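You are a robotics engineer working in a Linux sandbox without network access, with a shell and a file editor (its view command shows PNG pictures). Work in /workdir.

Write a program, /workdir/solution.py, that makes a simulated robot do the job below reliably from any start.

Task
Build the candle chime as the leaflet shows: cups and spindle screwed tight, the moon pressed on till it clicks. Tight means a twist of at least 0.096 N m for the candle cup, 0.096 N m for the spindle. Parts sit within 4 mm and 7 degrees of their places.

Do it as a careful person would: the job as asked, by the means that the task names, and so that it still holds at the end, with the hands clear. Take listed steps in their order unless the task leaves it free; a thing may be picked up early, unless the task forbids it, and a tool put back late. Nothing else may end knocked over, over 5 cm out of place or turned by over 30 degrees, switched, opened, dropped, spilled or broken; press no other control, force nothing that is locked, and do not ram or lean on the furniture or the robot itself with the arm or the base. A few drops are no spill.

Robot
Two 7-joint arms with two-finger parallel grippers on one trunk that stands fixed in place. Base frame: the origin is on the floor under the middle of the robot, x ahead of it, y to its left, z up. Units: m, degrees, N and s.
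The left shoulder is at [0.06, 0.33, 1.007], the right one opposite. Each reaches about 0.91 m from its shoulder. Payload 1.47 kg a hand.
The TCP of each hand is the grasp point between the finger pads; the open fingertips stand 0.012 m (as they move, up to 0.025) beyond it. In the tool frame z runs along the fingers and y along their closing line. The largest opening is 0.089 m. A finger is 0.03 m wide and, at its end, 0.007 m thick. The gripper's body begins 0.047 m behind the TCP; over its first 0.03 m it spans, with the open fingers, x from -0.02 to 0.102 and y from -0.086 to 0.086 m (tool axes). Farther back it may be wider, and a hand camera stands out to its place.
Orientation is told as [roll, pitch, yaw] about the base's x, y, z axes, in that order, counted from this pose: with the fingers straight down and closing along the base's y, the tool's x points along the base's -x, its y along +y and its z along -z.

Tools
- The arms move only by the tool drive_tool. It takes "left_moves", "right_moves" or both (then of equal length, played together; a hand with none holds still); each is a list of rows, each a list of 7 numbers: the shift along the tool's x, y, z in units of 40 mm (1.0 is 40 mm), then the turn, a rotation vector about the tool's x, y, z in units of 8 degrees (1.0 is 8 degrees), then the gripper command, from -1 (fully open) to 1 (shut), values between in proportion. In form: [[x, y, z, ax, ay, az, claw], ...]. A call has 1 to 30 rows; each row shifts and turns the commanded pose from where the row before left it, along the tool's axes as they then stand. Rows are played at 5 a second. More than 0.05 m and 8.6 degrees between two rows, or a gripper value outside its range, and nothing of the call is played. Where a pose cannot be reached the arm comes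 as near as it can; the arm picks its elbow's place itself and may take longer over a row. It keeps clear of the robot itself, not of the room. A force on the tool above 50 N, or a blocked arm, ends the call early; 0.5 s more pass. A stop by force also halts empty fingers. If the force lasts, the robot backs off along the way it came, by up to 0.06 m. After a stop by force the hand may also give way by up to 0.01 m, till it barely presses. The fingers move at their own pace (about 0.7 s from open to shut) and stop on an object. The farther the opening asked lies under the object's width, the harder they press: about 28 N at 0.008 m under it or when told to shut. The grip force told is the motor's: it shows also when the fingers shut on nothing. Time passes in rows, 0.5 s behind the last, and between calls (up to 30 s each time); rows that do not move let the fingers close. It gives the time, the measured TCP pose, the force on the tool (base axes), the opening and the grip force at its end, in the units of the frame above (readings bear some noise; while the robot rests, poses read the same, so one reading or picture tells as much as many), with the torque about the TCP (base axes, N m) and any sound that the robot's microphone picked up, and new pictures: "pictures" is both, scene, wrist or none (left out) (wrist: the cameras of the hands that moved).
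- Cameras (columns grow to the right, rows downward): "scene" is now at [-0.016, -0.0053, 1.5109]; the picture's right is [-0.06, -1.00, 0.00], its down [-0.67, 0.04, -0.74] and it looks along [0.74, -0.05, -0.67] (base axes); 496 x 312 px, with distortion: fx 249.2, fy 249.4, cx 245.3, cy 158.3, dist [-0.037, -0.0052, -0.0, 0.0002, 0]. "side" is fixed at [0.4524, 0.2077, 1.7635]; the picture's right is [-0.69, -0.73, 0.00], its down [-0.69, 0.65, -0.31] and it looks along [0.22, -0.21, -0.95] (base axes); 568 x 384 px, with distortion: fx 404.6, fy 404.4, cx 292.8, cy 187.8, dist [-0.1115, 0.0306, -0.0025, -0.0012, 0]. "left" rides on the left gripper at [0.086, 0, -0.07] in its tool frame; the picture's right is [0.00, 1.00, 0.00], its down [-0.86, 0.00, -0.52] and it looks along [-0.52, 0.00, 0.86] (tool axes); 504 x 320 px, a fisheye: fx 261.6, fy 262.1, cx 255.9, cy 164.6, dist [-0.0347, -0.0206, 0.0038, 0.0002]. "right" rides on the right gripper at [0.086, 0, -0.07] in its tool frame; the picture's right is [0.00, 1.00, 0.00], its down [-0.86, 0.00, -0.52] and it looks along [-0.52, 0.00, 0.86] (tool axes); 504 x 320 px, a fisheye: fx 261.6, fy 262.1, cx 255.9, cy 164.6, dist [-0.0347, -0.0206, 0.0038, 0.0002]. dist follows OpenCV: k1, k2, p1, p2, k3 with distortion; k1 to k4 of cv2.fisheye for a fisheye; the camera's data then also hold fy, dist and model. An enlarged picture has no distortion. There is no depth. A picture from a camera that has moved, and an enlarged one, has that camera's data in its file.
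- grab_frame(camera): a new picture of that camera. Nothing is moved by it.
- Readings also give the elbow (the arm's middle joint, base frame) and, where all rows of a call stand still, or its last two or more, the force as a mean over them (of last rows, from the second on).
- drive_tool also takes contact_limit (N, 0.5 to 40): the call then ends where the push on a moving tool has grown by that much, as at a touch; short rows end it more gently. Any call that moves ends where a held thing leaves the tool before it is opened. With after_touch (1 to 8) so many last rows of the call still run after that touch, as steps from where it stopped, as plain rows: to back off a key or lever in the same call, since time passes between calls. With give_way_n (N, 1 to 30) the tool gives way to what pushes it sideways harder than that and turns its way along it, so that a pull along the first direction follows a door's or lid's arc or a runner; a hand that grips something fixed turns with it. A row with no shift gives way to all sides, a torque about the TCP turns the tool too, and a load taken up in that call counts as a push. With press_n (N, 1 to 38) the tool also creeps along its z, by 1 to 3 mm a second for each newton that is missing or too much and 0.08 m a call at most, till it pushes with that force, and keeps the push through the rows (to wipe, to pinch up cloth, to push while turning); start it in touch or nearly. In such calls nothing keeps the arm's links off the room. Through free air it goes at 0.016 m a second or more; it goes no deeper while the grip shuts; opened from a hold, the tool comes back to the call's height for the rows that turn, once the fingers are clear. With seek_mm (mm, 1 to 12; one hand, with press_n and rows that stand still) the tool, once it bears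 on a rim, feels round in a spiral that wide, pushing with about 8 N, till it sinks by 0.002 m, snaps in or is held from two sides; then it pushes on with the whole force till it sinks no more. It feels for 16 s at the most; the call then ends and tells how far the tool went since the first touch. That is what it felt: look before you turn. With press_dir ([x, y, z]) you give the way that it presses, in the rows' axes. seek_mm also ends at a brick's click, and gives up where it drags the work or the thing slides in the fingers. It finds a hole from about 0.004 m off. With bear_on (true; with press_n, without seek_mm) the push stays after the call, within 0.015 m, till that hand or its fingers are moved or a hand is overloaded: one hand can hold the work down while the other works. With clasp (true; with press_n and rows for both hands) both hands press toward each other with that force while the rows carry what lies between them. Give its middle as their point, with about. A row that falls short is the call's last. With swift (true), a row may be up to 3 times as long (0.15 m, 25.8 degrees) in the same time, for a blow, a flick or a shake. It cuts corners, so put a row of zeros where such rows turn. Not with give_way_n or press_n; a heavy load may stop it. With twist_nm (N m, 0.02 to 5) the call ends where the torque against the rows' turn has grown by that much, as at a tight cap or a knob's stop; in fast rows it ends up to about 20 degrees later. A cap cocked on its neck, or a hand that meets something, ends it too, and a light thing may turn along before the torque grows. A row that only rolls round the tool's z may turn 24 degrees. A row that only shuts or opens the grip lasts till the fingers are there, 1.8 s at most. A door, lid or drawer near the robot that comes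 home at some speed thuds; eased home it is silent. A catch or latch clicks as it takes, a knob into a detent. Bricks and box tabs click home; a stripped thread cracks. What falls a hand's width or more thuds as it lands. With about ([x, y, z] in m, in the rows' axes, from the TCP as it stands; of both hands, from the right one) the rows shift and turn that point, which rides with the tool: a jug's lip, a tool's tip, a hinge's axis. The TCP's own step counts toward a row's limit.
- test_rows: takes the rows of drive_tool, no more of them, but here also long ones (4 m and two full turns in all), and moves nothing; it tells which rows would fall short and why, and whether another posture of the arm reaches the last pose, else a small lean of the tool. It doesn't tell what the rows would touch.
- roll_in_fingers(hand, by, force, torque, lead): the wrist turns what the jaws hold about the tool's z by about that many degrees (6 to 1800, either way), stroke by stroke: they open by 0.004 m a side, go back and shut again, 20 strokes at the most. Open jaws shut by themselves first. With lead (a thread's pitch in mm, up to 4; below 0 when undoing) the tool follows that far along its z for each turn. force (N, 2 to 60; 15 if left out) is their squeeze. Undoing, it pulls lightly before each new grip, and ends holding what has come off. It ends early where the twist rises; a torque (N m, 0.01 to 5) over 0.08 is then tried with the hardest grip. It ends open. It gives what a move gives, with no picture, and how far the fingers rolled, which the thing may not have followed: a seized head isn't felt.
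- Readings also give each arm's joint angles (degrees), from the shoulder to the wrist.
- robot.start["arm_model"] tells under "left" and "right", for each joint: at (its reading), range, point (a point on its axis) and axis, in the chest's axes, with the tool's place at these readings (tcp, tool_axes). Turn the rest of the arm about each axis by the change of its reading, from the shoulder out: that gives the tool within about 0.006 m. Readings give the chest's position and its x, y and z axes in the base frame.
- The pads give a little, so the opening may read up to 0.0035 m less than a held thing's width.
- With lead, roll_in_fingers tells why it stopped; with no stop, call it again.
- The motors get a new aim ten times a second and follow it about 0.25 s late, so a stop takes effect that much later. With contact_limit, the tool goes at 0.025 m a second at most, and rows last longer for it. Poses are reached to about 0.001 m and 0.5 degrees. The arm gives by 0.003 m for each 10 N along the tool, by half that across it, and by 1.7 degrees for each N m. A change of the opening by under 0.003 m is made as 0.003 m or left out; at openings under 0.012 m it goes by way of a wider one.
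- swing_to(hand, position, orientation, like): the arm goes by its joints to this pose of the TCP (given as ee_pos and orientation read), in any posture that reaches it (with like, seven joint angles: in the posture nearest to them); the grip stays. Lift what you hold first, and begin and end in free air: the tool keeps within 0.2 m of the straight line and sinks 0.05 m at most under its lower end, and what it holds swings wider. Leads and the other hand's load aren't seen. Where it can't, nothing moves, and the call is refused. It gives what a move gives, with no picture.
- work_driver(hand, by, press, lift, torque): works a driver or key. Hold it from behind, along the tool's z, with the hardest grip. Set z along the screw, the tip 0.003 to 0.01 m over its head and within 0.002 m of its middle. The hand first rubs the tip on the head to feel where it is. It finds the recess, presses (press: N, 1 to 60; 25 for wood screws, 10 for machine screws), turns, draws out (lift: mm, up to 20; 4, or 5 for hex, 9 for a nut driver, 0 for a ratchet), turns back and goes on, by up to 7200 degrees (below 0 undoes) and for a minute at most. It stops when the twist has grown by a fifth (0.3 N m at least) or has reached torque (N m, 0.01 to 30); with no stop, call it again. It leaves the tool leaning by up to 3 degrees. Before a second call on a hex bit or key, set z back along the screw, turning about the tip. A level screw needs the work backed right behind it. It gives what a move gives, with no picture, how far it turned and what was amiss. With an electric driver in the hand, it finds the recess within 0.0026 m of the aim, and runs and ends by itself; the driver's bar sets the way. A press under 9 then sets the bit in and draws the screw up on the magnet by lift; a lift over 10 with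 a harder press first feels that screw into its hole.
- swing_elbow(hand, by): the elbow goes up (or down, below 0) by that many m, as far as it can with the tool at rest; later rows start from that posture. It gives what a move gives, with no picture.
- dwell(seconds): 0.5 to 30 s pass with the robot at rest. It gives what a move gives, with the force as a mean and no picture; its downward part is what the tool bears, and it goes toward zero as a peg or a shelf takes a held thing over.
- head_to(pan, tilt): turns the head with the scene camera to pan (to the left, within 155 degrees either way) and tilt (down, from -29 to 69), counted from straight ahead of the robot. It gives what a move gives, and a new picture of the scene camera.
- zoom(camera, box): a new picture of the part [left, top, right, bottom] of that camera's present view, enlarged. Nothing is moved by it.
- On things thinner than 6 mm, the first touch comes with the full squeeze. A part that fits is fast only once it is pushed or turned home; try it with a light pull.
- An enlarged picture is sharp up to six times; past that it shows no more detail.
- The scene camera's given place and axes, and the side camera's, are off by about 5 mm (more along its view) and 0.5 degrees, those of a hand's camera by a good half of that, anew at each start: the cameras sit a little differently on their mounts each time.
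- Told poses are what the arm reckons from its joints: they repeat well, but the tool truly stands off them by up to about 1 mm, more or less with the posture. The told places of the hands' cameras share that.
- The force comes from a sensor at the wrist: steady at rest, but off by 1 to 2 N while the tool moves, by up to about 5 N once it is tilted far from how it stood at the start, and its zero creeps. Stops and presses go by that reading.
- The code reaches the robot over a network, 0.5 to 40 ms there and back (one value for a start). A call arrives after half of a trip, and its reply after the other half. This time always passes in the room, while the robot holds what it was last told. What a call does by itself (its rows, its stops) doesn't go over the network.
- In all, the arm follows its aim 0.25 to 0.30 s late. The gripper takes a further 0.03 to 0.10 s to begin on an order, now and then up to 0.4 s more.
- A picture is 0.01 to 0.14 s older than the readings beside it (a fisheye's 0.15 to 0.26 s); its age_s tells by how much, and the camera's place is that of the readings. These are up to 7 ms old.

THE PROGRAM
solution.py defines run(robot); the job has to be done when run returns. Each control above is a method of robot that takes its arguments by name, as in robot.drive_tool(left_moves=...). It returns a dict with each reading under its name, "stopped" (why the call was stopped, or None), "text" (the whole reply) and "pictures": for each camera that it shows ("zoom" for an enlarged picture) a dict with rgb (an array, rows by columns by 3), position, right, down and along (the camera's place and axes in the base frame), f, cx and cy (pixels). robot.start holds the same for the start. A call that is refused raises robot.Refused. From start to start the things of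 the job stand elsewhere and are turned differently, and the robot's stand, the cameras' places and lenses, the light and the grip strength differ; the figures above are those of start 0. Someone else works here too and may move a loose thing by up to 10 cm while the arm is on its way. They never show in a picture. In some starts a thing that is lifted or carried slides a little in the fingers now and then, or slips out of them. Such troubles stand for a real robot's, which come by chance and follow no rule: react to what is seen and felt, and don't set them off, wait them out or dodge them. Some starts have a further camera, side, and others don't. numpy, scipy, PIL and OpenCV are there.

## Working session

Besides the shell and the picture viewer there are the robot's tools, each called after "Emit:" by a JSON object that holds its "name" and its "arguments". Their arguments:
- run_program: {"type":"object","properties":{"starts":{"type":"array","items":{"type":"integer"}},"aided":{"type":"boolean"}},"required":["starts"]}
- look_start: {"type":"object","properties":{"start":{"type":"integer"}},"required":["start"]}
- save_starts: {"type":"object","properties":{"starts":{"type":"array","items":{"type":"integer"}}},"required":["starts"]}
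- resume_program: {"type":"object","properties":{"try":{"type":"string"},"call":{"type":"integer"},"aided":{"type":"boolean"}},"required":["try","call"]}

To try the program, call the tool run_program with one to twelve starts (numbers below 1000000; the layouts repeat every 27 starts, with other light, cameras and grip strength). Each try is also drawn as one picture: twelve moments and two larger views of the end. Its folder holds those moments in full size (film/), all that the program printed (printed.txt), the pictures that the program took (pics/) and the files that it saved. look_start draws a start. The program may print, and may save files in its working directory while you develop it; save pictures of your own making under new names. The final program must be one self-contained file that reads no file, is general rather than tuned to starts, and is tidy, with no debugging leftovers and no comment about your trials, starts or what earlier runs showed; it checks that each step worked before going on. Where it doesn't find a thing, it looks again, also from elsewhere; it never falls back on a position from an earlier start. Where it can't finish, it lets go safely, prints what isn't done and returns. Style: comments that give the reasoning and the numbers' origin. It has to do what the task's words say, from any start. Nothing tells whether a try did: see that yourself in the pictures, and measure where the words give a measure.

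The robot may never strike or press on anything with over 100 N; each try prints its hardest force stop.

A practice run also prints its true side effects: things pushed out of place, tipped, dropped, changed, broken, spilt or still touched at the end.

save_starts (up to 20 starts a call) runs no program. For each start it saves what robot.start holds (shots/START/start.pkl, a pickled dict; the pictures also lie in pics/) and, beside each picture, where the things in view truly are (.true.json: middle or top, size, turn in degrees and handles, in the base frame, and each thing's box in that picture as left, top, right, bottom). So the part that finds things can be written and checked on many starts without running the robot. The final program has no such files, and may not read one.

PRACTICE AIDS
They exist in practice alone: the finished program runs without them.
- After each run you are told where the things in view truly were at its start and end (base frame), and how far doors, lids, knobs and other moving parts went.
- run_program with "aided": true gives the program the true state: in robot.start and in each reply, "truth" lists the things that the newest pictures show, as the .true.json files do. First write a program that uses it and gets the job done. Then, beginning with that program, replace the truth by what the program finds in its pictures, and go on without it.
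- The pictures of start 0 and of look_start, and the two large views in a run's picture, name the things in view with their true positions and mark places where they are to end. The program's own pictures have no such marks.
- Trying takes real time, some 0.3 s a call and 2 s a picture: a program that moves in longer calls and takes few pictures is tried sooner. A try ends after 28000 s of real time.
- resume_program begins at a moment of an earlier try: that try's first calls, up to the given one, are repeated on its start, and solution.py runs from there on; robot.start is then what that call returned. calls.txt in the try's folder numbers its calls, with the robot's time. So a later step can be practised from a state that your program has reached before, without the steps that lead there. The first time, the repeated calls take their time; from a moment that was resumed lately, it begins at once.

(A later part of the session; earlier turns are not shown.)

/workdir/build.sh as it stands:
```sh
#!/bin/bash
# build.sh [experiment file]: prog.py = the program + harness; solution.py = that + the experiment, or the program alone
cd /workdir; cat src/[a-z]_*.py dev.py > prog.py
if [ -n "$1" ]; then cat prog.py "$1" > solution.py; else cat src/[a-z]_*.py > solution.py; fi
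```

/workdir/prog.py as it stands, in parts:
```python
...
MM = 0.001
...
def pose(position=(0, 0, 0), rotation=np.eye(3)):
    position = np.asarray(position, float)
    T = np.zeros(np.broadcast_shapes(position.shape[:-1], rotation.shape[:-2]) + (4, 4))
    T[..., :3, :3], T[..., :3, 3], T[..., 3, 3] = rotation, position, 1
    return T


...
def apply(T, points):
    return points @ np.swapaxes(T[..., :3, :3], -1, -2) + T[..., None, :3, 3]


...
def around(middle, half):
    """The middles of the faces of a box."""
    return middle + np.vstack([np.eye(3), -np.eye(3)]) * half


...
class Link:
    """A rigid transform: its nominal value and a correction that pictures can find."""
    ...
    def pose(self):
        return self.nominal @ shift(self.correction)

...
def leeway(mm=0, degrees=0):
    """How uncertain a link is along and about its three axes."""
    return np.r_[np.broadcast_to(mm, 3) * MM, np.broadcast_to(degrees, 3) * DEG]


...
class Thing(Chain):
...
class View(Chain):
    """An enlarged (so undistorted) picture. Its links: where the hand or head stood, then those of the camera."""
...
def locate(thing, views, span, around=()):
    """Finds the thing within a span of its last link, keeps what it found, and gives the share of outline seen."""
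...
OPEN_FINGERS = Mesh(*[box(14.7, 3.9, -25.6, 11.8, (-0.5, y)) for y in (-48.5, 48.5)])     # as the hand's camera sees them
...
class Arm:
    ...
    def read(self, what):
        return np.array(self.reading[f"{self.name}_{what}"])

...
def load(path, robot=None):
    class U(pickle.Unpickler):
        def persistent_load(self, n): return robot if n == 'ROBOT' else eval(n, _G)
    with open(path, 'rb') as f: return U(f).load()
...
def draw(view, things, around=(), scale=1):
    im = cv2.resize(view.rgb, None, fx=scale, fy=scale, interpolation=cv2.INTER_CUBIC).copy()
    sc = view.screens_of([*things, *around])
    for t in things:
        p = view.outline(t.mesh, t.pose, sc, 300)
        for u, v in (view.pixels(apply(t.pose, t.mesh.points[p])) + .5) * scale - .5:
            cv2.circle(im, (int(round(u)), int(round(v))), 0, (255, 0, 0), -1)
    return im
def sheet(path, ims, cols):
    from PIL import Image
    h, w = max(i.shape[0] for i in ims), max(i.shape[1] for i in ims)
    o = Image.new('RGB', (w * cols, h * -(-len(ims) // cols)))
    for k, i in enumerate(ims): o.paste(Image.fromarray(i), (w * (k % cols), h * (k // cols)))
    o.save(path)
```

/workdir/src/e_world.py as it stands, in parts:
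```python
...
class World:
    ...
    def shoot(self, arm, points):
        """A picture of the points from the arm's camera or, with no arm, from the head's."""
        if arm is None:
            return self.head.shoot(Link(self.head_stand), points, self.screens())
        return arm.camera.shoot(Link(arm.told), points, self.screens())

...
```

```bash
cd /workdir; cat src/d_arm.py
```

```text
# ---------------------------------------------------------------------- arms

WIDEST = 89             # mm: the grippers' largest opening
ROW = (0.04, 8)         # drive_tool's units of shift and turn; also the longest row used here
SETTLE = 3              # rows that stand still before a picture: the arm is 0.3 s late, the picture 0.26 s old
UPPER_ARM, FOREARM, WRIST_OFFSET, HAND_LENGTH = 0.2977, 0.3512, 0.076, 0.247    # from robot.start["arm_model"]
FOREARM_KINK = 12.75    # the forearm's own axis lies this far under the line from elbow to wrist
OPEN_FINGERS = Mesh(*[box(14.7, 3.9, -25.6, 11.8, (-0.5, y)) for y in (-48.5, 48.5)])     # as the hand's camera sees them
CORNERS = grid((0, 1), (0, 1), (0, 1))
CUBE = Mesh(box(0.5, 0.5, 0, 1, (0.5, 0.5))).triangles / MM


def tool_axes(heading, lean):
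    """The tool with its x (the camera's side) at this bearing and its fingers leaned that way from straight down."""
    return turn(x=180, y=-lean, z=heading)


def fingertip(opening):
    """How far the fingertips stand beyond the TCP (mm): they swing on links of 55 mm, from 12 when open to 25."""
    return np.sqrt(55 ** 2 - (opening / 2 - 8.8) ** 2) - 30


def hand_boxes(opening):
    """The hand as boxes (low and high corner, in the tool's frame) that count on both sides of y = 0.

    The sizes come from the gripper's description and from pictures that one hand took of the other.
    """
    h, t = opening / 2, fingertip(opening)
    boxes = [(-16, h, t - 11, 16, h + 7.5, t), (-16, h, t - 43, 16, h + 14, t - 11),                    # finger
             (-14, h + 3, t - 72, 14, h + 22, t - 43), (-8, h + 20, t - 72, 8, h + 34, t - 50),         # its root
             (-8, 35, t - 83 - 0.44 * h, 8, 54 + 0.76 * h, t - 61),                                     # its links
             (-23, -54, -62, 34, 54, -47), (-29, -54, -90, 37, 54, -62), (-38, -54, -165, 40, 54, -90),  # body
             (-58, -20, -122, -30, 20, -81), (-48, -48, -300, 48, 48, -165),                            # plug, wrist
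             (73, -15, -104, 115, 15, -62), (38, -6, -128, 80, 6, -95)]                                 # camera
    return np.stack([np.stack([vector(*b[:3]) + 0 * vector(h), vector(*b[3:]) + 0 * vector(h)], -2) for b in boxes], -3) * MM


def solids(bodies):
    """Every box of the bodies, mirror images too, as a pose that also stretches the unit cube to it."""
    stretched = []
    for T, boxes in bodies:
        for low, high in boxes:
            for y in {low[1], -high[1]}:
                stretched.append(T @ pose((low[0], y, low[2]), np.diag(high - low)))
    return np.array(stretched)


def filling(bodies, step=12 * MM):
    """Points that fill the bodies."""
    return np.concatenate([apply(S, grid(*(np.linspace(0, 1, 2 + int(side / step)) for side in length(S[:3, :3].T))))
                           for S in solids(bodies)])


def gaps(T, boxes, points):
    """For each pose of a body, how far each point lies outside its boxes (below 0 inside), along the freest axis."""
    x, y, z = np.moveaxis(inverse(T)[:, :3].astype(np.float32) @ np.c_[points, np.ones(len(points))].T.astype(np.float32), 1, 0)
    y, nearest = np.abs(y), np.inf
    middles, halves = (np.moveaxis(v, (-2, -1), (0, 1))[..., None].astype(np.float32)
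                       for v in (boxes.mean(-2), np.ptp(boxes, axis=-2) / 2))
    for m, h in zip(middles, halves):
        nearest = np.minimum(nearest, np.maximum(np.maximum(abs(x - m[0]) - h[0], abs(y - m[1]) - h[1]), abs(z - m[2]) - h[2]))
    return nearest


class Space:
    """What a hand must keep clear of: the ground, and balls that are smallest near the places of work."""

    def __init__(self, ground, points, places):
        def cells(p):
            far = length(p[:, None] - np.array(places)).min(1)
            return np.select([far < 0.03, far < 0.07, far < 0.15], [2, 4, 8], 16) * MM

        self.ground = ground
        # The ground itself needs no balls, except along its steps.
        points = points[points[:, 2] > ground(points[:, None] + around(0, 3 * MM)).min(1) + 0.5 * MM]
        self.points = thinned(points, cells(points))
        self.radii = (0.6 * cells(self.points)).astype(np.float32)

    def clearance(self, arm, T, opening):
        """For each of a stack of tool poses, the least gap of hand, forearm and load to anything."""
        least, opening = np.full(len(T), np.inf), np.broadcast_to(opening, len(T))
        for i in range(0, len(T), 32):
            rows = slice(i, i + 32)
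            for frames, boxes in arm.bodies(T[rows], opening[rows]):
                corners = boxes[..., CORNERS, (0, 1, 2)].reshape(boxes.shape[:-3] + (-1, 3))
                corners = apply(frames, np.concatenate([corners, corners * (1, -1, 1)], -2))
                least[rows] = np.min([least[rows], (corners[..., 2] - self.ground(corners)).min(1),
                                      (gaps(frames, boxes, self.points) - self.radii).min(1, initial=1)], 0)
        return least

    def blocked(self, eyes, target, near):
        """Per eye, the degrees by which a ball reaches into the cone of sight. Balls near the target don't count."""
        distance = length(self.points - target)
        rays, distance = unit(self.points - target)[distance > near], distance[distance > near]
        off = np.arccos(np.clip(unit(eyes - target) @ rays.T, -1, 1)) / DEG
        return ((12 - off) * (distance < length(eyes - target)[:, None])).max(1, initial=0)


class Arm:
    def __init__(self, robot, name):
        self.robot, self.name, self.reading = robot, name, robot.start
        self.shoulder = np.add(robot.start["arm_model"][name]["point"][1], robot.start["chest position"])
        self.aim, self.opening = self.told, WIDEST      # what the arm was last told to do
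        self.camera = Camera(robot, name, self.told)
        self.load = None                                # the held thing; its last link places it in the tool

    def read(self, what):
        return np.array(self.reading[f"{self.name}_{what}"])

    @property
    def told(self):
        return move(*self.read("ee_pos")) @ turn(*self.read("orientation")) @ turn(y=180)

    @property
    def width(self):
        return self.read("width") / MM

    @property
    def home(self):
        """Over the table's near side, too high to hide anything on it from the head's camera."""
        return move(0.59, 1.2 * self.shoulder[1], self.shoulder[2] + 0.04) @ tool_axes(0, 0)

    def links(self, T):
        """Elbow, wrist, the forearm's axis and the wrist offset's direction, with the elbow up as the arm keeps it."""
        z = T[..., :3, 2]
        flange = T[..., :3, 3] - HAND_LENGTH * z
        axis = flange - self.shoulder
        for _ in range(4):
            offset = unit(axis - dot(axis, z)[..., None] * z)
            wrist = flange - WRIST_OFFSET * offset
            span, out = length(wrist - self.shoulder)[..., None], unit(wrist - self.shoulder)
            up = unit(UP - out * out[..., 2:])
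            rise = np.arccos(np.clip((UPPER_ARM ** 2 + span ** 2 - FOREARM ** 2) / (2 * UPPER_ARM * span), -1, 1))
            elbow = self.shoulder + UPPER_ARM * (np.cos(rise) * out + np.sin(rise) * up)
            fall = np.arcsin(np.clip(UPPER_ARM * np.sin(rise) / FOREARM, -1, 1)) + FOREARM_KINK * DEG
            axis = np.cos(fall) * out - np.sin(fall) * up
        return elbow, wrist, axis, offset

    def strain(self, T):
        """0 where the arm reaches the pose with ease, 1 at the edge of what it can follow, more beyond.

        The edges: the arm nearly stretched (0.649 m) or folded, the upper arm nearly upright or the wrist
        nearly straight (there joints spin wildly), and the two rolling joints near their stops at 175 degrees.
        """
        elbow, wrist, axis, offset = self.links(T)
        z, span = T[..., :3, 2], length(wrist - self.shoulder)
        forward = dot(elbow - self.shoulder, unit((wrist - self.shoulder) * (1, 1, 0)))
        bend = angle(axis, z)
        forearm_roll = angle_about(axis, np.cross(UP, wrist - self.shoulder), np.cross(axis, z))
        hand_roll = angle_about(z, offset, T[..., :3, 0])
        return np.max([0 * span, (span - 0.585) / 0.04, (0.3 - span) / 0.05, (0.06 - forward) / 0.05,
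                       (40 - bend) / 18, (bend - 130) / 20, (abs(forearm_roll) - 125) / 30, (abs(hand_roll) - 140) / 22], 0)

    def bodies(self, T, opening):
        """Hand, forearm and load as pairs of pose and boxes."""
        elbow, wrist, *_ = self.links(T)
        along = unit(elbow - wrist)
        across = unit(np.cross(UP, along))
        bodies = [(T, hand_boxes(opening)),
                  (pose(wrist, np.stack([along, across, np.cross(along, across)], -1)),
                   np.array([[(-0.05, -0.05, -0.05), (FOREARM, 0.05, 0.05)]]))]
        if self.load:
            half = np.ptp(self.load.mesh.skin, axis=0) / 2
            bodies.append((T @ self.load.links[-1].pose @ pose(self.load.mesh.middle), np.array([[-half, half]])))
        return bodies

    def play(self, poses=(), rest=0, **limits):
        """Drives through the poses, then stands still for some rows. Tells whether it got to the last one."""
        poses = np.array([self.aim, *poses])
        poses = np.concatenate([poses, np.repeat(poses[-1:], rest, 0)])
        steps = inverse(poses[:-1]) @ poses[1:]
        rows = np.c_[steps[:, :3, 3] / ROW[0], rotvec(steps) / DEG / ROW[1], np.full(len(steps), 1 - 2 * self.opening / WIDEST)]
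        for i in range(0, len(rows), 30):
            self.reading = self.robot.drive_tool(**{f"{self.name}_moves": rows[i:i + 30].tolist()}, **limits)
            self.aim = poses[min(i + 30, len(rows))]
            distance, twist = apart(self.aim, self.told)
            if self.reading["stopped"] or distance > 4 * MM or twist > 2:
                self.aim = self.told
                return False
        return True

    def slide(self, goal, step=ROW[0], rest=0, **limits):
        """A straight move; its speed is five steps a second."""
        return self.play(line(self.aim, goal, step), rest, **limits)

    def set_fingers(self, opening):
        self.opening = float(opening)
        self.play(rest=1)

    def swing_home(self):
        """Goes home by the joints, into the posture that the strain is reckoned for. Needs free air on the way."""
        self.reading = self.robot.swing_to(hand=self.name, position=self.home[:3, 3].tolist(), orientation=[0, 0, 180],
                                           like=[-8, 20, 0, 85, 0, 75, -8])
        self.aim = self.told

    def raise_elbow(self):
        """Long moves let the elbow drift aside, where the joints' stops are not where the strain expects them."""
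        rise = self.links(self.aim)[0][2] - self.read("elbow")[2]
        if rise > 0.02:
            self.reading = self.robot.swing_elbow(hand=self.name, by=float(rise))

    def route(self, goal, space):
        """The corners of the quickest free way to the goal among random poses, by a lazily checked road map."""
        ends, opening = np.array([self.aim, goal]), self.width
        between = line(*ends, 0.005, 1)
        between = between[RANDOM.integers(len(between), size=60)]
        between[30:, :3, :3] = tool_axes(RANDOM.uniform(-130, 130, 30), RANDOM.uniform(0, 30, 30))[:, :3, :3]
        nodes = np.concatenate([ends, *(move(z=d) @ ends for d in (0.03, 0.08, 0.15)),
                                *(ends @ move(z=-d) for d in (0.04, 0.1)),
                                pose(RANDOM.uniform((-0.2, -0.1, -0.02), (0.03, 0.1, 0.16), (60, 3))) @ between])
        at_ends = space.clearance(self, ends, opening), np.maximum(self.strain(ends), 1)

        def penalty(poses):
            """A gap of 20 mm is wanted, since the arm cuts corners; near the ends, only as much as they leave."""
            distance, twist = apart(poses[:, None], ends)
            away = distance + twist * DEG * 0.05
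            wanted = np.minimum((at_ends[0] + 0.15 * away).min(1), 20 * MM)
            gap = space.clearance(self, poses, opening)
            fatal = (gap < np.minimum(wanted - MM, 3 * MM)) | (self.strain(poses) > (at_ends[1] - 3 * away).max(1).clip(1) + 0.05)
            return (np.maximum(wanted - gap, 0) / (6 * MM)) ** 2 + 1e4 * fatal

        nodes = nodes[(penalty(nodes) < 1e4) | (np.arange(len(nodes)) < 2)]
        distance, twist = apart(nodes[:, None], nodes)
        costs, checked = np.maximum(distance / ROW[0], twist / ROW[1]) + 2, set()
        while True:
            totals, previous = dijkstra(costs, indices=1, return_predecessors=True)
            path = [0]
            while path[-1] != 1:
                path.append(previous[path[-1]])
            unchecked = [edge for edge in itertools.pairwise(path) if edge not in checked]
            if totals[0] >= 1e4:
                return None
            if not unchecked:
                return nodes[path[1:]]
            i, j = unchecked[0]
            costs[i, j] = costs[j, i] = costs[i, j] + penalty(line(nodes[i], nodes[j], 0.012, 5)).sum()
            checked |= {(i, j), (j, i)}
```

```bash
cd /workdir; cat src/e_world.py; cat dev.py; cat exp.py
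```

```text
# --------------------------------------------------------------------- world

POSE_ERROR = leeway(0.5, 0.08)  # how far a tool stands off its told pose: up to 1 mm, by the robot's description


class World:
    """The robot, and all that it knows of the table."""

    def __init__(self, robot):
        self.robot, self.arms = robot, [Arm(robot, "left"), Arm(robot, "right")]
        self.head_stand = camera_pose(robot.start["pictures"]["scene"])
        self.head = Camera(robot, "scene", self.head_stand)
        self.base, self.tray, self.table = None, None, 0.0
        self.built, self.loose, self.clutter = [], [], np.zeros((0, 3))

    def other(self, arm):
        return self.arms[arm is self.arms[0]]

    def ground(self, points):
        """The height of table, mat or base plate under the points."""
        height = np.full(points.shape[:-1], self.table)
        if self.tray:
            height += MAT_HEIGHT * (abs(apply(inverse(self.tray.pose), points)[..., :2]) < TRAY_HALF).all(-1)
        if self.base:
            height += PLATE[1] * (length(points[..., :2] - self.base.pose[:2, 3]) < PLATE[0])
        return height

    def space(self, places, arm=None, without=(), extra=()):
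        """The obstacles round the places; with an arm named, the other arm is one of them."""
        points = [self.clutter, *extra, *(thing.skin for thing in [self.base, self.tray, *self.built, *self.loose]
                                           if thing and thing not in without)]
        if arm:
            other = self.other(arm)
            points.append(filling(other.bodies(other.aim, other.width)))
        return Space(self.ground, np.concatenate(points), places)

    def screens(self):
        """The hands' triangles."""
        boxes = solids([(arm.told, hand_boxes(arm.width)) for arm in self.arms])
        return apply(boxes[:, None], CUBE).reshape(-1, 3, 3)

    def shoot(self, arm, points):
        """A picture of the points from the arm's camera or, with no arm, from the head's."""
        if arm is None:
            return self.head.shoot(Link(self.head_stand), points, self.screens())
        return arm.camera.shoot(Link(arm.told), points, self.screens())

    def travel(self, arm, goal, rest=SETTLE):
        """Takes the tool to the goal through free air."""
        for _ in range(3):
            distance, twist = apart(arm.told, goal)
            if distance < 1.5 * MM and twist < 1:
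                return
            corners = arm.route(goal, self.space([arm.aim[:3, 3], goal[:3, 3]], arm))
            if corners is None:
                continue
            # A row that stands still at each corner lets the arm catch up.
            legs = [[*line(a, b, *ROW), b] for a, b in itertools.pairwise([arm.aim, *corners])]
            arrived = arm.play(sum(legs, [])[:-1], rest)
            arm.raise_elbow()
            arm.aim = arm.told
            if arrived:
                return
        raise Trouble(f"the {arm.name} hand finds no free way ({arm.reading['stopped']})")

    def viewpoint(self, arm, target, space, wish, near=0.03):
        """A free tool pose whose camera sees the target, as the wish (a cost of tool pose and eye) likes best."""
        def tool(rows):
            heading, lean, tilt, down, aside, distance = rows.T
            T = tool_axes(heading, lean) @ turn(x=tilt)
            eye = target - (T @ turn(x=aside, y=-down))[:, :3, 2] * distance[:, None]
            return pose(eye - T[:, :3, :3] @ arm.camera.pose[:3, 3]) @ T, eye

        def cost(rows, bar):
            T, eye = tool(rows)
            distance, twist = apart(T, arm.aim)
            strain = arm.strain(T)
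            total = wish(T, eye) + strain ** 2 + 100 * np.maximum(strain - 0.9, 0) + distance + twist / 200
            open_ = total < min(bar, 15)
            gap = space.clearance(arm, T[open_], arm.width)
            total[open_] += np.maximum(25 * MM - gap, 0) / MM + space.blocked(eye[open_], target, near) / 3
            return total + 100 * ~open_

        # The camera looks 31 degrees off the tool's z; from 15 to 40 the fingers are out of the way.
        rows, value = search(cost, (-180, -60, -60, 15, -25, 0.13), (180, 80, 60, 40, 25, 0.45))
        if value > 15:
            raise Trouble(f"the {arm.name} camera finds no view")
        return tool(rows[None])[0][0]

    def go_home(self, arm):
        self.travel(arm, arm.home, rest=0)

    def find_base(self):
        """Finds the base's round plate with the head camera, at whatever height its size tells."""
        for pan in (0, 25, -25):
            self.head_stand = camera_pose(self.robot.head_to(pan=pan, tilt=47)["pictures"]["scene"])
            spots = grid(np.arange(0.4, 1, 0.008), np.arange(-0.5, 0.5, 0.008), np.arange(0.6, 0.95, 0.03))
            view = self.shoot(None, spots[::97])
            pieces = view.outline(BASE.mesh, pose(spots.mean(0)), None, 50)
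            scores = [view.agreement(BASE.mesh, pieces, pose(some), 2).mean(1) for some in np.array_split(spots, 50)]
            base = Thing(BASE, [Link(pose(spots[np.concatenate(scores).argmax()]))])
            adjust([base], [view], {base.links[0]: leeway(50)})
            view = self.shoot(None, around(base.middle, 0.11))
            adjust([base], [view], {base.links[0]: leeway(50)}, width=8)
            scan_spin(base, [view], 45)
            if adjust([base], [view], {base.links[0]: leeway(20, (0, 0, 5))})[0][0] > 0.4:
                self.base, self.table = base, base.pose[2, 3] - MAT_HEIGHT
                base.links[0].accept()
                return
        raise Trouble("the chime's base is not to be seen")

    def calibrate_hand(self, arm):
        """Finds where the hand's camera truly sits from where it sees the open fingers, and gives views of the base."""
        base, views = self.base, []
        ahead = bearing(base.middle - arm.shoulder)
        for heading, lean in ((-100, 35), (0, 20), (100, 10)):
            def wish(T, eye):
                return apart(T, tool_axes(ahead + heading * np.sign(ahead), lean))[1] / 10 + 20 * length(eye - base.middle)

            self.travel(arm, self.viewpoint(arm, base.middle, self.space([base.middle], arm), wish, near=0.2))
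            views.append(self.shoot(arm, around(base.middle, 0.105)))
            if len(views) == 1:
                fingers = Thing(None, [Link(arm.told)], OPEN_FINGERS)
                view = arm.camera.shoot(Link(arm.told), fingers.skin, np.zeros((0, 3, 3)))
                if locate(fingers, [view], leeway(10)) < 0.25:
                    raise Trouble(f"the {arm.name} camera does not see its fingers")
                arm.camera.mount.nominal = inverse(fingers.pose) @ arm.told @ arm.camera.mount.pose
                views[0].update()
                locate(base, views, leeway(30, (0, 0, 1)))
        self.go_home(arm)
        return views

    def calibrate(self):
        """Finds base and tray, and with them how the three cameras truly sit on their mounts."""
        self.find_base()
        base, seen_by_head = self.base, self.base.pose
        # Till the table has been looked at, all that is up to 0.15 m over it counts as taken.
        self.clutter = base.middle + grid(np.arange(-0.2, 0.3, 0.02), np.arange(-0.5, 0.5, 0.02), [0.15])
        views = [view for arm in self.arms for view in self.calibrate_hand(arm)]
        # Only with the right mounts do views from a differently turned hand agree on the base.
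        leeways = {base.links[0]: leeway(5, (0, 0, 2)), **{arm.camera.mount: leeway(0.5, 0.4) for arm in self.arms},
                   **{view.links[0]: POSE_ERROR for view in views}}
        if adjust([base], views, leeways, width=10)[0][0] < 0.4:
            raise Trouble("the cameras do not agree on the base")
        for link in leeways:
            link.accept()
        self.table = base.pose[2, 3] - MAT_HEIGHT
        self.head.mount.nominal = inverse(self.head_stand) @ base.pose @ inverse(seen_by_head) @ self.head_stand

    def overview(self):
        """Pictures of the whole tray and the table round it: three from the head, and two from over it with each hand."""
        middle = (self.tray or self.base).pose[:3, 3]
        for arm in self.arms:
            self.go_home(arm)
        views = [self.shoot(None, around(middle + (-0.02, y, 0), (0.22, 0.1, 0))) for y in (0.26, 0, -0.26)]
        for arm in self.arms:
            for y in (0.35, 0.12):
                target = middle + (-0.01, np.sign(arm.shoulder[1]) * y, 0)

                def wish(T, eye):
                    return 40 * length(eye - target - 0.42 * UP) + apart(T, tool_axes(0, 25))[1] / 15

                self.travel(arm, self.viewpoint(arm, target, self.space([target], arm), wish, near=0.2))
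                views.append(self.shoot(arm, around(target, (0.21, 0.17, 0))))
            self.go_home(arm)
        return views


# ================================================================ DEV HARNESS
import pickle, time as _time, os as _os, sys as _sys
np.set_printoptions(precision=2, suppress=True, linewidth=170)
_G = globals()
def _names():
    d = {}
    for k, v in _G.items():
        if isinstance(v, (Kind, Mesh)): d[id(v)] = k
        if isinstance(v, Kind):
            d[id(v.mesh)] = k + '.mesh'
            if v.holder: d[id(v.holder)] = k + '.holder'
    return d
def save(path, obj):
    names = _names()
    class P(pickle.Pickler):
        def persistent_id(self, o):
            if hasattr(type(o), 'IS_ROBOT'): return 'ROBOT'
            if isinstance(o, type) and _G.get(o.__name__) is o: return o.__name__
            return names.get(id(o))
        def reducer_override(self, o):
            if isinstance(o, View):
                return _G['View'], (dict(rgb=o.rgb, f=o.f, cx=o.centre[0], cy=o.centre[1]), o.links, o.screens)
            return NotImplemented
    with open(path, 'wb') as f: P(f).dump(obj)
def load(path, robot=None):
    class U(pickle.Unpickler):
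        def persistent_load(self, n): return robot if n == 'ROBOT' else eval(n, _G)
    with open(path, 'rb') as f: return U(f).load()
class Spy:
    """Counts calls, keeps the last reply and the truth."""
    IS_ROBOT = True
    def __init__(s, robot): s.r, s.start, s.Refused, s.n, s.t, s.truth, s.log = robot, robot.start, robot.Refused, 0, 0, [], open('log.txt', 'w', 1)
    def __getattr__(s, name):
        f = getattr(s.r, name)
        def call(**k):
            out = f(**k); s.n += 1; s.t = out.get('t', s.t); s.truth = out.get('truth') or s.truth
            h = 'left' if 'left_moves' in k else 'right' if 'right_moves' in k else None
            if h:
                known = ('left', 'right', 't:', 'chest', 'head', 'stopped', 'truth')
                extra = ' '.join(x for x in out['text'].split('\n') if not x.startswith(known))
                print(s.n, 't', out['t'], h[0], len(k[h + '_moves']), {a: b for a, b in k.items() if 'moves' not in a} or '', 'p', out[h + '_ee_pos'], 'F', out.get(h + '_mean force', out[h + '_force']),
                      'T', out[h + '_torque'], 'w', out[h + '_width'], 'j', np.round(out[h + '_joint angles']).astype(int).tolist(), (out['stopped'] or '')[:150], extra[:200], file=s.log)
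            else: print(s.n, name, k, *([out['t'], np.round(out[k['hand'] + '_joint angles']).astype(int).tolist(), out[k['hand'] + '_ee_pos'], out['stopped'] or ''] if 'hand' in k else []), file=s.log)
            return out
        return call
def note(robot, *a): print('##', *a, file=robot.log)
def draw(view, things, around=(), scale=1):
    im = cv2.resize(view.rgb, None, fx=scale, fy=scale, interpolation=cv2.INTER_CUBIC).copy()
    sc = view.screens_of([*things, *around])
    for t in things:
        p = view.outline(t.mesh, t.pose, sc, 300)
        for u, v in (view.pixels(apply(t.pose, t.mesh.points[p])) + .5) * scale - .5:
            cv2.circle(im, (int(round(u)), int(round(v))), 0, (255, 0, 0), -1)
    return im
def sheet(path, ims, cols):
    from PIL import Image
    h, w = max(i.shape[0] for i in ims), max(i.shape[1] for i in ims)
    o = Image.new('RGB', (w * cols, h * -(-len(ims) // cols)))
    for k, i in enumerate(ims): o.paste(Image.fromarray(i), (w * (k % cols), h * (k // cols)))
    o.save(path)
def run(robot):
    robot = Spy(robot)
    w = World(robot)
    for arm in w.arms:
        arm.slide(move(z=max(0, 1.05 - arm.aim[2, 3])) @ arm.aim); arm.swing_home()
    w.calibrate()
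    print('base', w.base.pose[:3, 3] / MM, bearing(w.base.pose[:3, 0]), robot.t)
    save('survey.pk', (w, w.overview(), robot.start.get('truth')))
```

```bash
cd /workdir; cat v8.py; cat v7.py | head -60; ls runs/016_start27/ runs/016_start27/pics; cat runs/016_start27/log.txt | cut -c1-220 | head -50
```

```text
from prog import *
import glob,json
from PIL import Image
ims=[]
for s in (27,32,36):
    w,views,tr=load(f'runs/016_start{s}/survey.pk')
    zs=[l.split()[0] for l in open(f'runs/016_start{s}/log.txt') if ' zoom ' in l]
    for arm,k in zip(w.arms,(3,7)):
        f=f'runs/016_start{s}/pics/{int(zs[k])+1:03d}_zoom'
        p=json.load(open(f+'.json')); p['rgb']=np.array(Image.open(f+'.png'))[...,:3]
        v=View(p,[Link(np.eye(4)),*arm.camera.links],np.zeros((0,3,3)))
        t=Thing(None,[Link(np.eye(4))],OPEN_FINGERS)
        ims.append(draw(v,[t],scale=1.3)[100:500]); sh=locate(t,[v],leeway(10)); print(s,arm.name,p['f'],sh,t.pose[:3,3]/MM,arm.camera.mount.pose[:3,3]/MM,arm.width)
sheet('pics/m.png',ims,3)
from prog import *
import glob,prog
# old pickles have the old View signature
Old=prog.View
def conv(p,a,b,sc): 
    v=Old(p,[a,b],sc); return v
class U(pickle.Unpickler):
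    def persistent_load(s,n): return conv if n=='View' else None if n=='ROBOT' else eval(n,vars(prog))
X=pickle.load(open('v4.pk','rb'))
for f in sorted(glob.glob('runs/015*/survey.pk')):
    s=int(f.split('start')[1].split('/')[0]);out=[]
    for lw in (0.01,.5,5):
        w,cal,views=U(open(f,'rb')).load()
        base=Thing(BASE,[Link(w.base.pose)]); mounts=[]
        for i,arm in enumerate(w.arms):
            m=Link(np.eye(4)); fix=Link(arm.camera.mount.nominal); mounts.append(m)
            fv=w.fingers[i]; fv.links=[fv.links[0],m,fix]; fv.update(); fv.screens=np.zeros((0,3,3))
            fing=Thing(None,[Link(fv.links[0].pose)],OPEN_FINGERS)
            sh=locate(fing,[fv],leeway(10)); m.nominal=inverse(fing.pose)@fv.links[0].pose
            if lw==5:
                ref=fix.nominal@shift(X[s][6+6*i:12+6*i]*leeway(1,1))@inverse(fix.nominal)
                print('  finger',sh.round(2),m.nominal[:3,3]/MM,'ref',ref[:3,3]/MM)
            for v in cal[1+3*i:4+3*i]: v.links=[Link(v.links[0].nominal),m,fix]; v.update()
        vs=cal[1:]
        L={base.links[0]:leeway(5,(0,0,2)),**{m:leeway(lw,.4) for m in mounts},**{v.links[0]:POSE_ERROR for v in vs}}
        adjust([base],vs,L,width=10); out.append(base.pose[2,3]/MM)
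        if lw==.01: print('   ',np.array([v.links[0].nominal[:3,:3]@v.links[0].correction[:3]/MM for v in vs]).ravel())
    print(s,np.array(out))
runs/016_start27/:
calls.txt
film
film.png
log.txt
pics
printed.txt
solution.py
survey.pk

runs/016_start27/pics:
000_left.json
000_left.png
000_right.json
000_right.png
000_scene.json
000_scene.png
000_side.json
000_side.png
006_scene.json
006_scene.png
007_zoom.json
007_zoom.png
008_zoom.json
008_zoom.png
010_zoom.json
010_zoom.png
011_zoom.json
011_zoom.png
014_zoom.json
014_zoom.png
016_zoom.json
016_zoom.png
020_zoom.json
020_zoom.png
021_zoom.json
021_zoom.png
024_zoom.json
024_zoom.png
028_zoom.json
028_zoom.png
031_zoom.json
031_zoom.png
032_zoom.json
032_zoom.png
033_zoom.json
033_zoom.png
036_zoom.json
036_zoom.png
038_zoom.json
038_zoom.png
042_zoom.json
042_zoom.png
044_zoom.json
044_zoom.png
1 t 0.9 l 2  p [0.3374, 0.6182, 1.0503] F [0.1, 0.1, -0.4] T [-0.01, 0.01, -0.01] w 0.0887 j [-43, -16, -3, 119, -1, 76, 135]  
2 swing_to {'hand': 'left', 'position': [0.59, 0.39576000000000006, 1.047], 'orientation': [0, 0, 180], 'like': [-8, 20, 0, 85, 0, 75, -8]} 4.5 [1, 11, -9, 90, 2, 79, -8] [0.5899, 0.3953, 1.047] 
3 t 5.2 r 1  p [0.4381, -0.1471, 1.05] F [0.1, 0.5, -0.1] T [-0.07, 0.01, -0.01] w 0.0887 j [83, -19, -49, 115, -14, 78, -142]  
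4 swing_to {'hand': 'right', 'position': [0.59, -0.39624, 1.047], 'orientation': [0, 0, 180], 'like': [-8, 20, 0, 85, 0, 75, -8]} 8.5 [-10, 11, 4, 90, 0, 79, -7] [0.5904, -0.3963, 1.0471] 
5 head_to {'pan': 0, 'tilt': 47}
6 zoom {'camera': 'scene', 'box': [84, 76, 410, 244]}
7 zoom {'camera': 'scene', 'box': [213, 128, 296, 180]}
8 t 14.1 l 14  p [0.5469, -0.0136, 0.9847] F [0.09, -0.17, -0.05] T [0.03, 0.0, 0.0] w 0.0887 j [42, 33, 6, 72, -30, 88, 122]  
9 zoom {'camera': 'left', 'box': [279, 88, 419, 241]}
10 zoom {'camera': 'left', 'box': [103, 203, 411, 320]}
11 t 18.2 l 16  p [0.6387, 0.0005, 0.9751] F [0.22, 0.03, 0.02] T [-0.03, -0.03, -0.01] w 0.0887 j [10, 26, 24, 90, -15, 47, 8]  
12 zoom {'camera': 'left', 'box': [180, 29, 339, 187]}
13 t 22.2 l 16  p [0.6417, 0.0523, 0.9753] F [0.12, 0.06, 0.03] T [0.03, 0.04, -0.03] w 0.0887 j [-4, 40, 42, 69, -18, 76, -95]  
14 zoom {'camera': 'left', 'box': [127, 29, 258, 165]}
15 t 26.2 l 17  p [0.5912, 0.3953, 1.049] F [-0.3, 0.0, 0.0] T [0.01, -0.07, 0.0] w 0.0887 j [-25, 12, 20, 90, -5, 79, -4]  
16 t 29.8 r 14  p [0.5664, 0.0199, 0.9841] F [-0.22, -0.09, 0.44] T [0.07, -0.02, 0.03] w 0.0887 j [34, 34, 17, 70, -37, 87, 124]  
17 zoom {'camera': 'right', 'box': [132, 29, 280, 185]}
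18 zoom {'camera': 'right', 'box': [101, 202, 412, 320]}
19 t 33.8 r 15  p [0.7127, -0.0642, 0.9736] F [-0.06, 0.34, 0.35] T [-0.06, 0.01, -0.01] w 0.0887 j [-4, 38, 38, 77, -26, 53, 11]  
20 zoom {'camera': 'right', 'box': [151, 83, 316, 245]}
21 t 37.9 r 16  p [0.6553, -0.0376, 0.9791] F [-0.05, 0.58, 0.0] T [-0.09, -0.01, -0.01] w 0.0887 j [-13, 45, 59, 73, -32, 70, -81]  
22 swing_elbow {'hand': 'right', 'by': 0.03454772937631678} 39.2 [6, 34, 25, 74, -5, 65, -95] [0.6545, -0.037, 0.9793] 
23 zoom {'camera': 'right', 'box': [163, 61, 319, 214]}
24 t 43.0 r 16  p [0.5897, -0.3971, 1.047] F [-0.1, 0.8, 0.3] T [-0.1, -0.01, 0.01] w 0.0887 j [-8, 11, 0, 90, 0, 79, -7]  
25 t 43.9 l 1  p [0.5902, 0.3957, 1.047] F [0.1, -0.1, -0.1] T [0.01, 0.01, 0.0] w 0.0887 j [-25, 12, 20, 90, -4, 79, -4]  
26 zoom {'camera': 'scene', 'box': [151, 121, 234, 210]}
27 zoom {'camera': 'scene', 'box': [213, 121, 296, 211]}
28 zoom {'camera': 'scene', 'box': [276, 122, 359, 212]}
29 t 45.9 l 6  p [0.623, 0.3077, 1.0677] F [0.32, -0.17, 0.17] T [-0.03, 0.01, -0.01] w 0.0887 j [-22, 0, 23, 108, 4, 50, 1]  
30 zoom {'camera': 'left', 'box': [131, 0, 344, 253]}
31 t 48.4 l 9  p [0.6416, 0.0969, 1.0612] F [0.2, -0.14, -0.01] T [0.02, 0.0, 0.01] w 0.0887 j [-2, 12, 32, 99, -36, 50, 45]  
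32 zoom {'camera': 'left', 'box': [184, 41, 395, 294]}
33 t 50.5 l 8  p [0.5894, 0.3953, 1.0471] F [0.4, 0.1, -0.2] T [-0.02, 0.05, -0.01] w 0.0887 j [-30, 12, 25, 90, -5, 79, -4]  
34 t 52.9 r 8  p [0.6447, -0.3803, 1.066] F [-0.12, 0.03, 0.32] T [-0.01, -0.04, -0.01] w 0.0887 j [-8, -1, 1, 114, 17, 36, -19]  
35 zoom {'camera': 'right', 'box': [177, 44, 388, 297]}
36 t 55.4 r 9  p [0.6466, -0.1543, 1.0702] F [-0.39, 0.39, 0.2] T [-0.02, -0.04, -0.01] w 0.0887 j [5, 4, 14, 107, -13, 39, 28]  
37 zoom {'camera': 'right', 'box': [165, 42, 375, 293]}
38 t 57.4 r 7  p [0.5898, -0.3963, 1.0466] F [-0.2, 0.7, 0.4] T [-0.09, -0.04, 0.0] w 0.0887 j [-9, 11, 2, 90, -1, 79, -7]  
```

```bash
cd /workdir; cat > v8.py <<'EOF'
from prog import *
import glob,json
from PIL import Image
ims=[]
for s in (27,32,36):
    w,views,tr=load(f'runs/016_start{s}/survey.pk')
    fs=[f[:-5] for f in sorted(glob.glob(f'runs/016_start{s}/pics/*_zoom.json'))]
    for arm,k in zip(w.arms,(3,7)):
        f=fs[k]
        p=json.load(open(f+'.json')); p['rgb']=np.array(Image.open(f+'.png'))[...,:3]
        v=View(p,[Link(np.eye(4)),*arm.camera.links],np.zeros((0,3,3)))
        t=Thing(None,[Link(np.eye(4))],OPEN_FINGERS)
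        ims.append(draw(v,[t],scale=1.3)[100:500]); sh=locate(t,[v],leeway(10)); print(s,arm.name,p['f'],p['cx'],p['cy'],sh,t.pose[:3,3]/MM,arm.camera.mount.pose[:3,3]/MM,arm.width)
sheet('pics/m.png',ims[:4],2)
EOF
python v8.py
```

```text
27 left 303.8 249.2 102.1 0.5037149552185167 [1.4  0.25 0.36] [3.1  4.78 0.15] 88.7
27 right 299.4 250.3 104.4 0.5875920298440458 [-0.62 -0.04 -0.6 ] [-1.77  0.49  5.53] 88.7
32 left 299.4 250.3 103.8 0.4916078205323136 [ 0.04  0.01 -0.65] [0.1  3.78 3.27] 88.7
32 right 300.8 249.1 103.1 0.5713492600343731 [-0.35  0.51  0.34] [-2.87  1.44  5.54] 88.7
36 left 302.3 250.4 102.2 0.4855478567987271 [ 0.31  0.1  -0.65] [-1.72 -1.05  4.42] 88.9
36 right 302.3 250.4 102.8 0.6720034777942828 [-0.19 -0.01  0.5 ] [-2.08  3.57 -0.09] 88.9
```

View /workdir/pics/m.png

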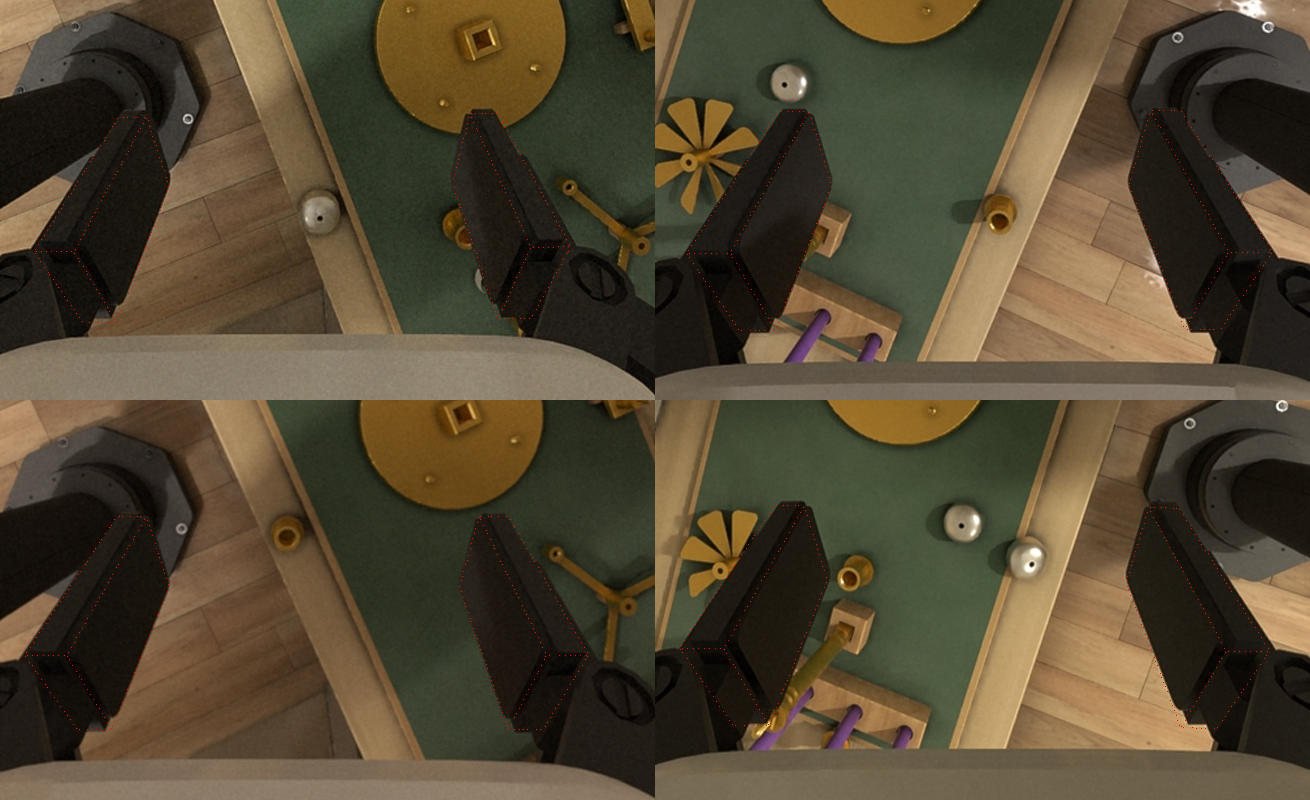

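```bash
cd /workdir; python - <<'EOF'
s=open('src/e_world.py').read()
s=s.replace("""view = arm.camera.shoot(Link(arm.told), fingers.skin, np.zeros((0, 3, 3)))""","""tips = apply(arm.told, around(0, (0.02, 0.055, 0.015)))
                view = arm.camera.shoot(Link(arm.told), tips, np.zeros((0, 3, 3)))""")
open('src/e_world.py','w').write(s)
EOF
./build.sh exp.py; grep -n "zoom" runs/015_start27/log.txt | head -20; ls runs
```

```text
002_start0
003_start0
004_start1
004_start2
004_start3
004_start4
004_start5
004_start6
005_start10
005_start11
005_start12
005_start13
005_start7
005_start8
005_start9
006_start0
007_start0
008_start0
009_start0
010_start0
011_start0
012_start0
013_start0
014_start0
015_start1
015_start12
015_start3
015_start9
016_start27
016_start28
016_start29
016_start31
016_start32
016_start33
016_start34
016_start35
016_start36
016_start38
016_start39
016_start40grep: runs/015_start27/log.txt: No such file or directory
```

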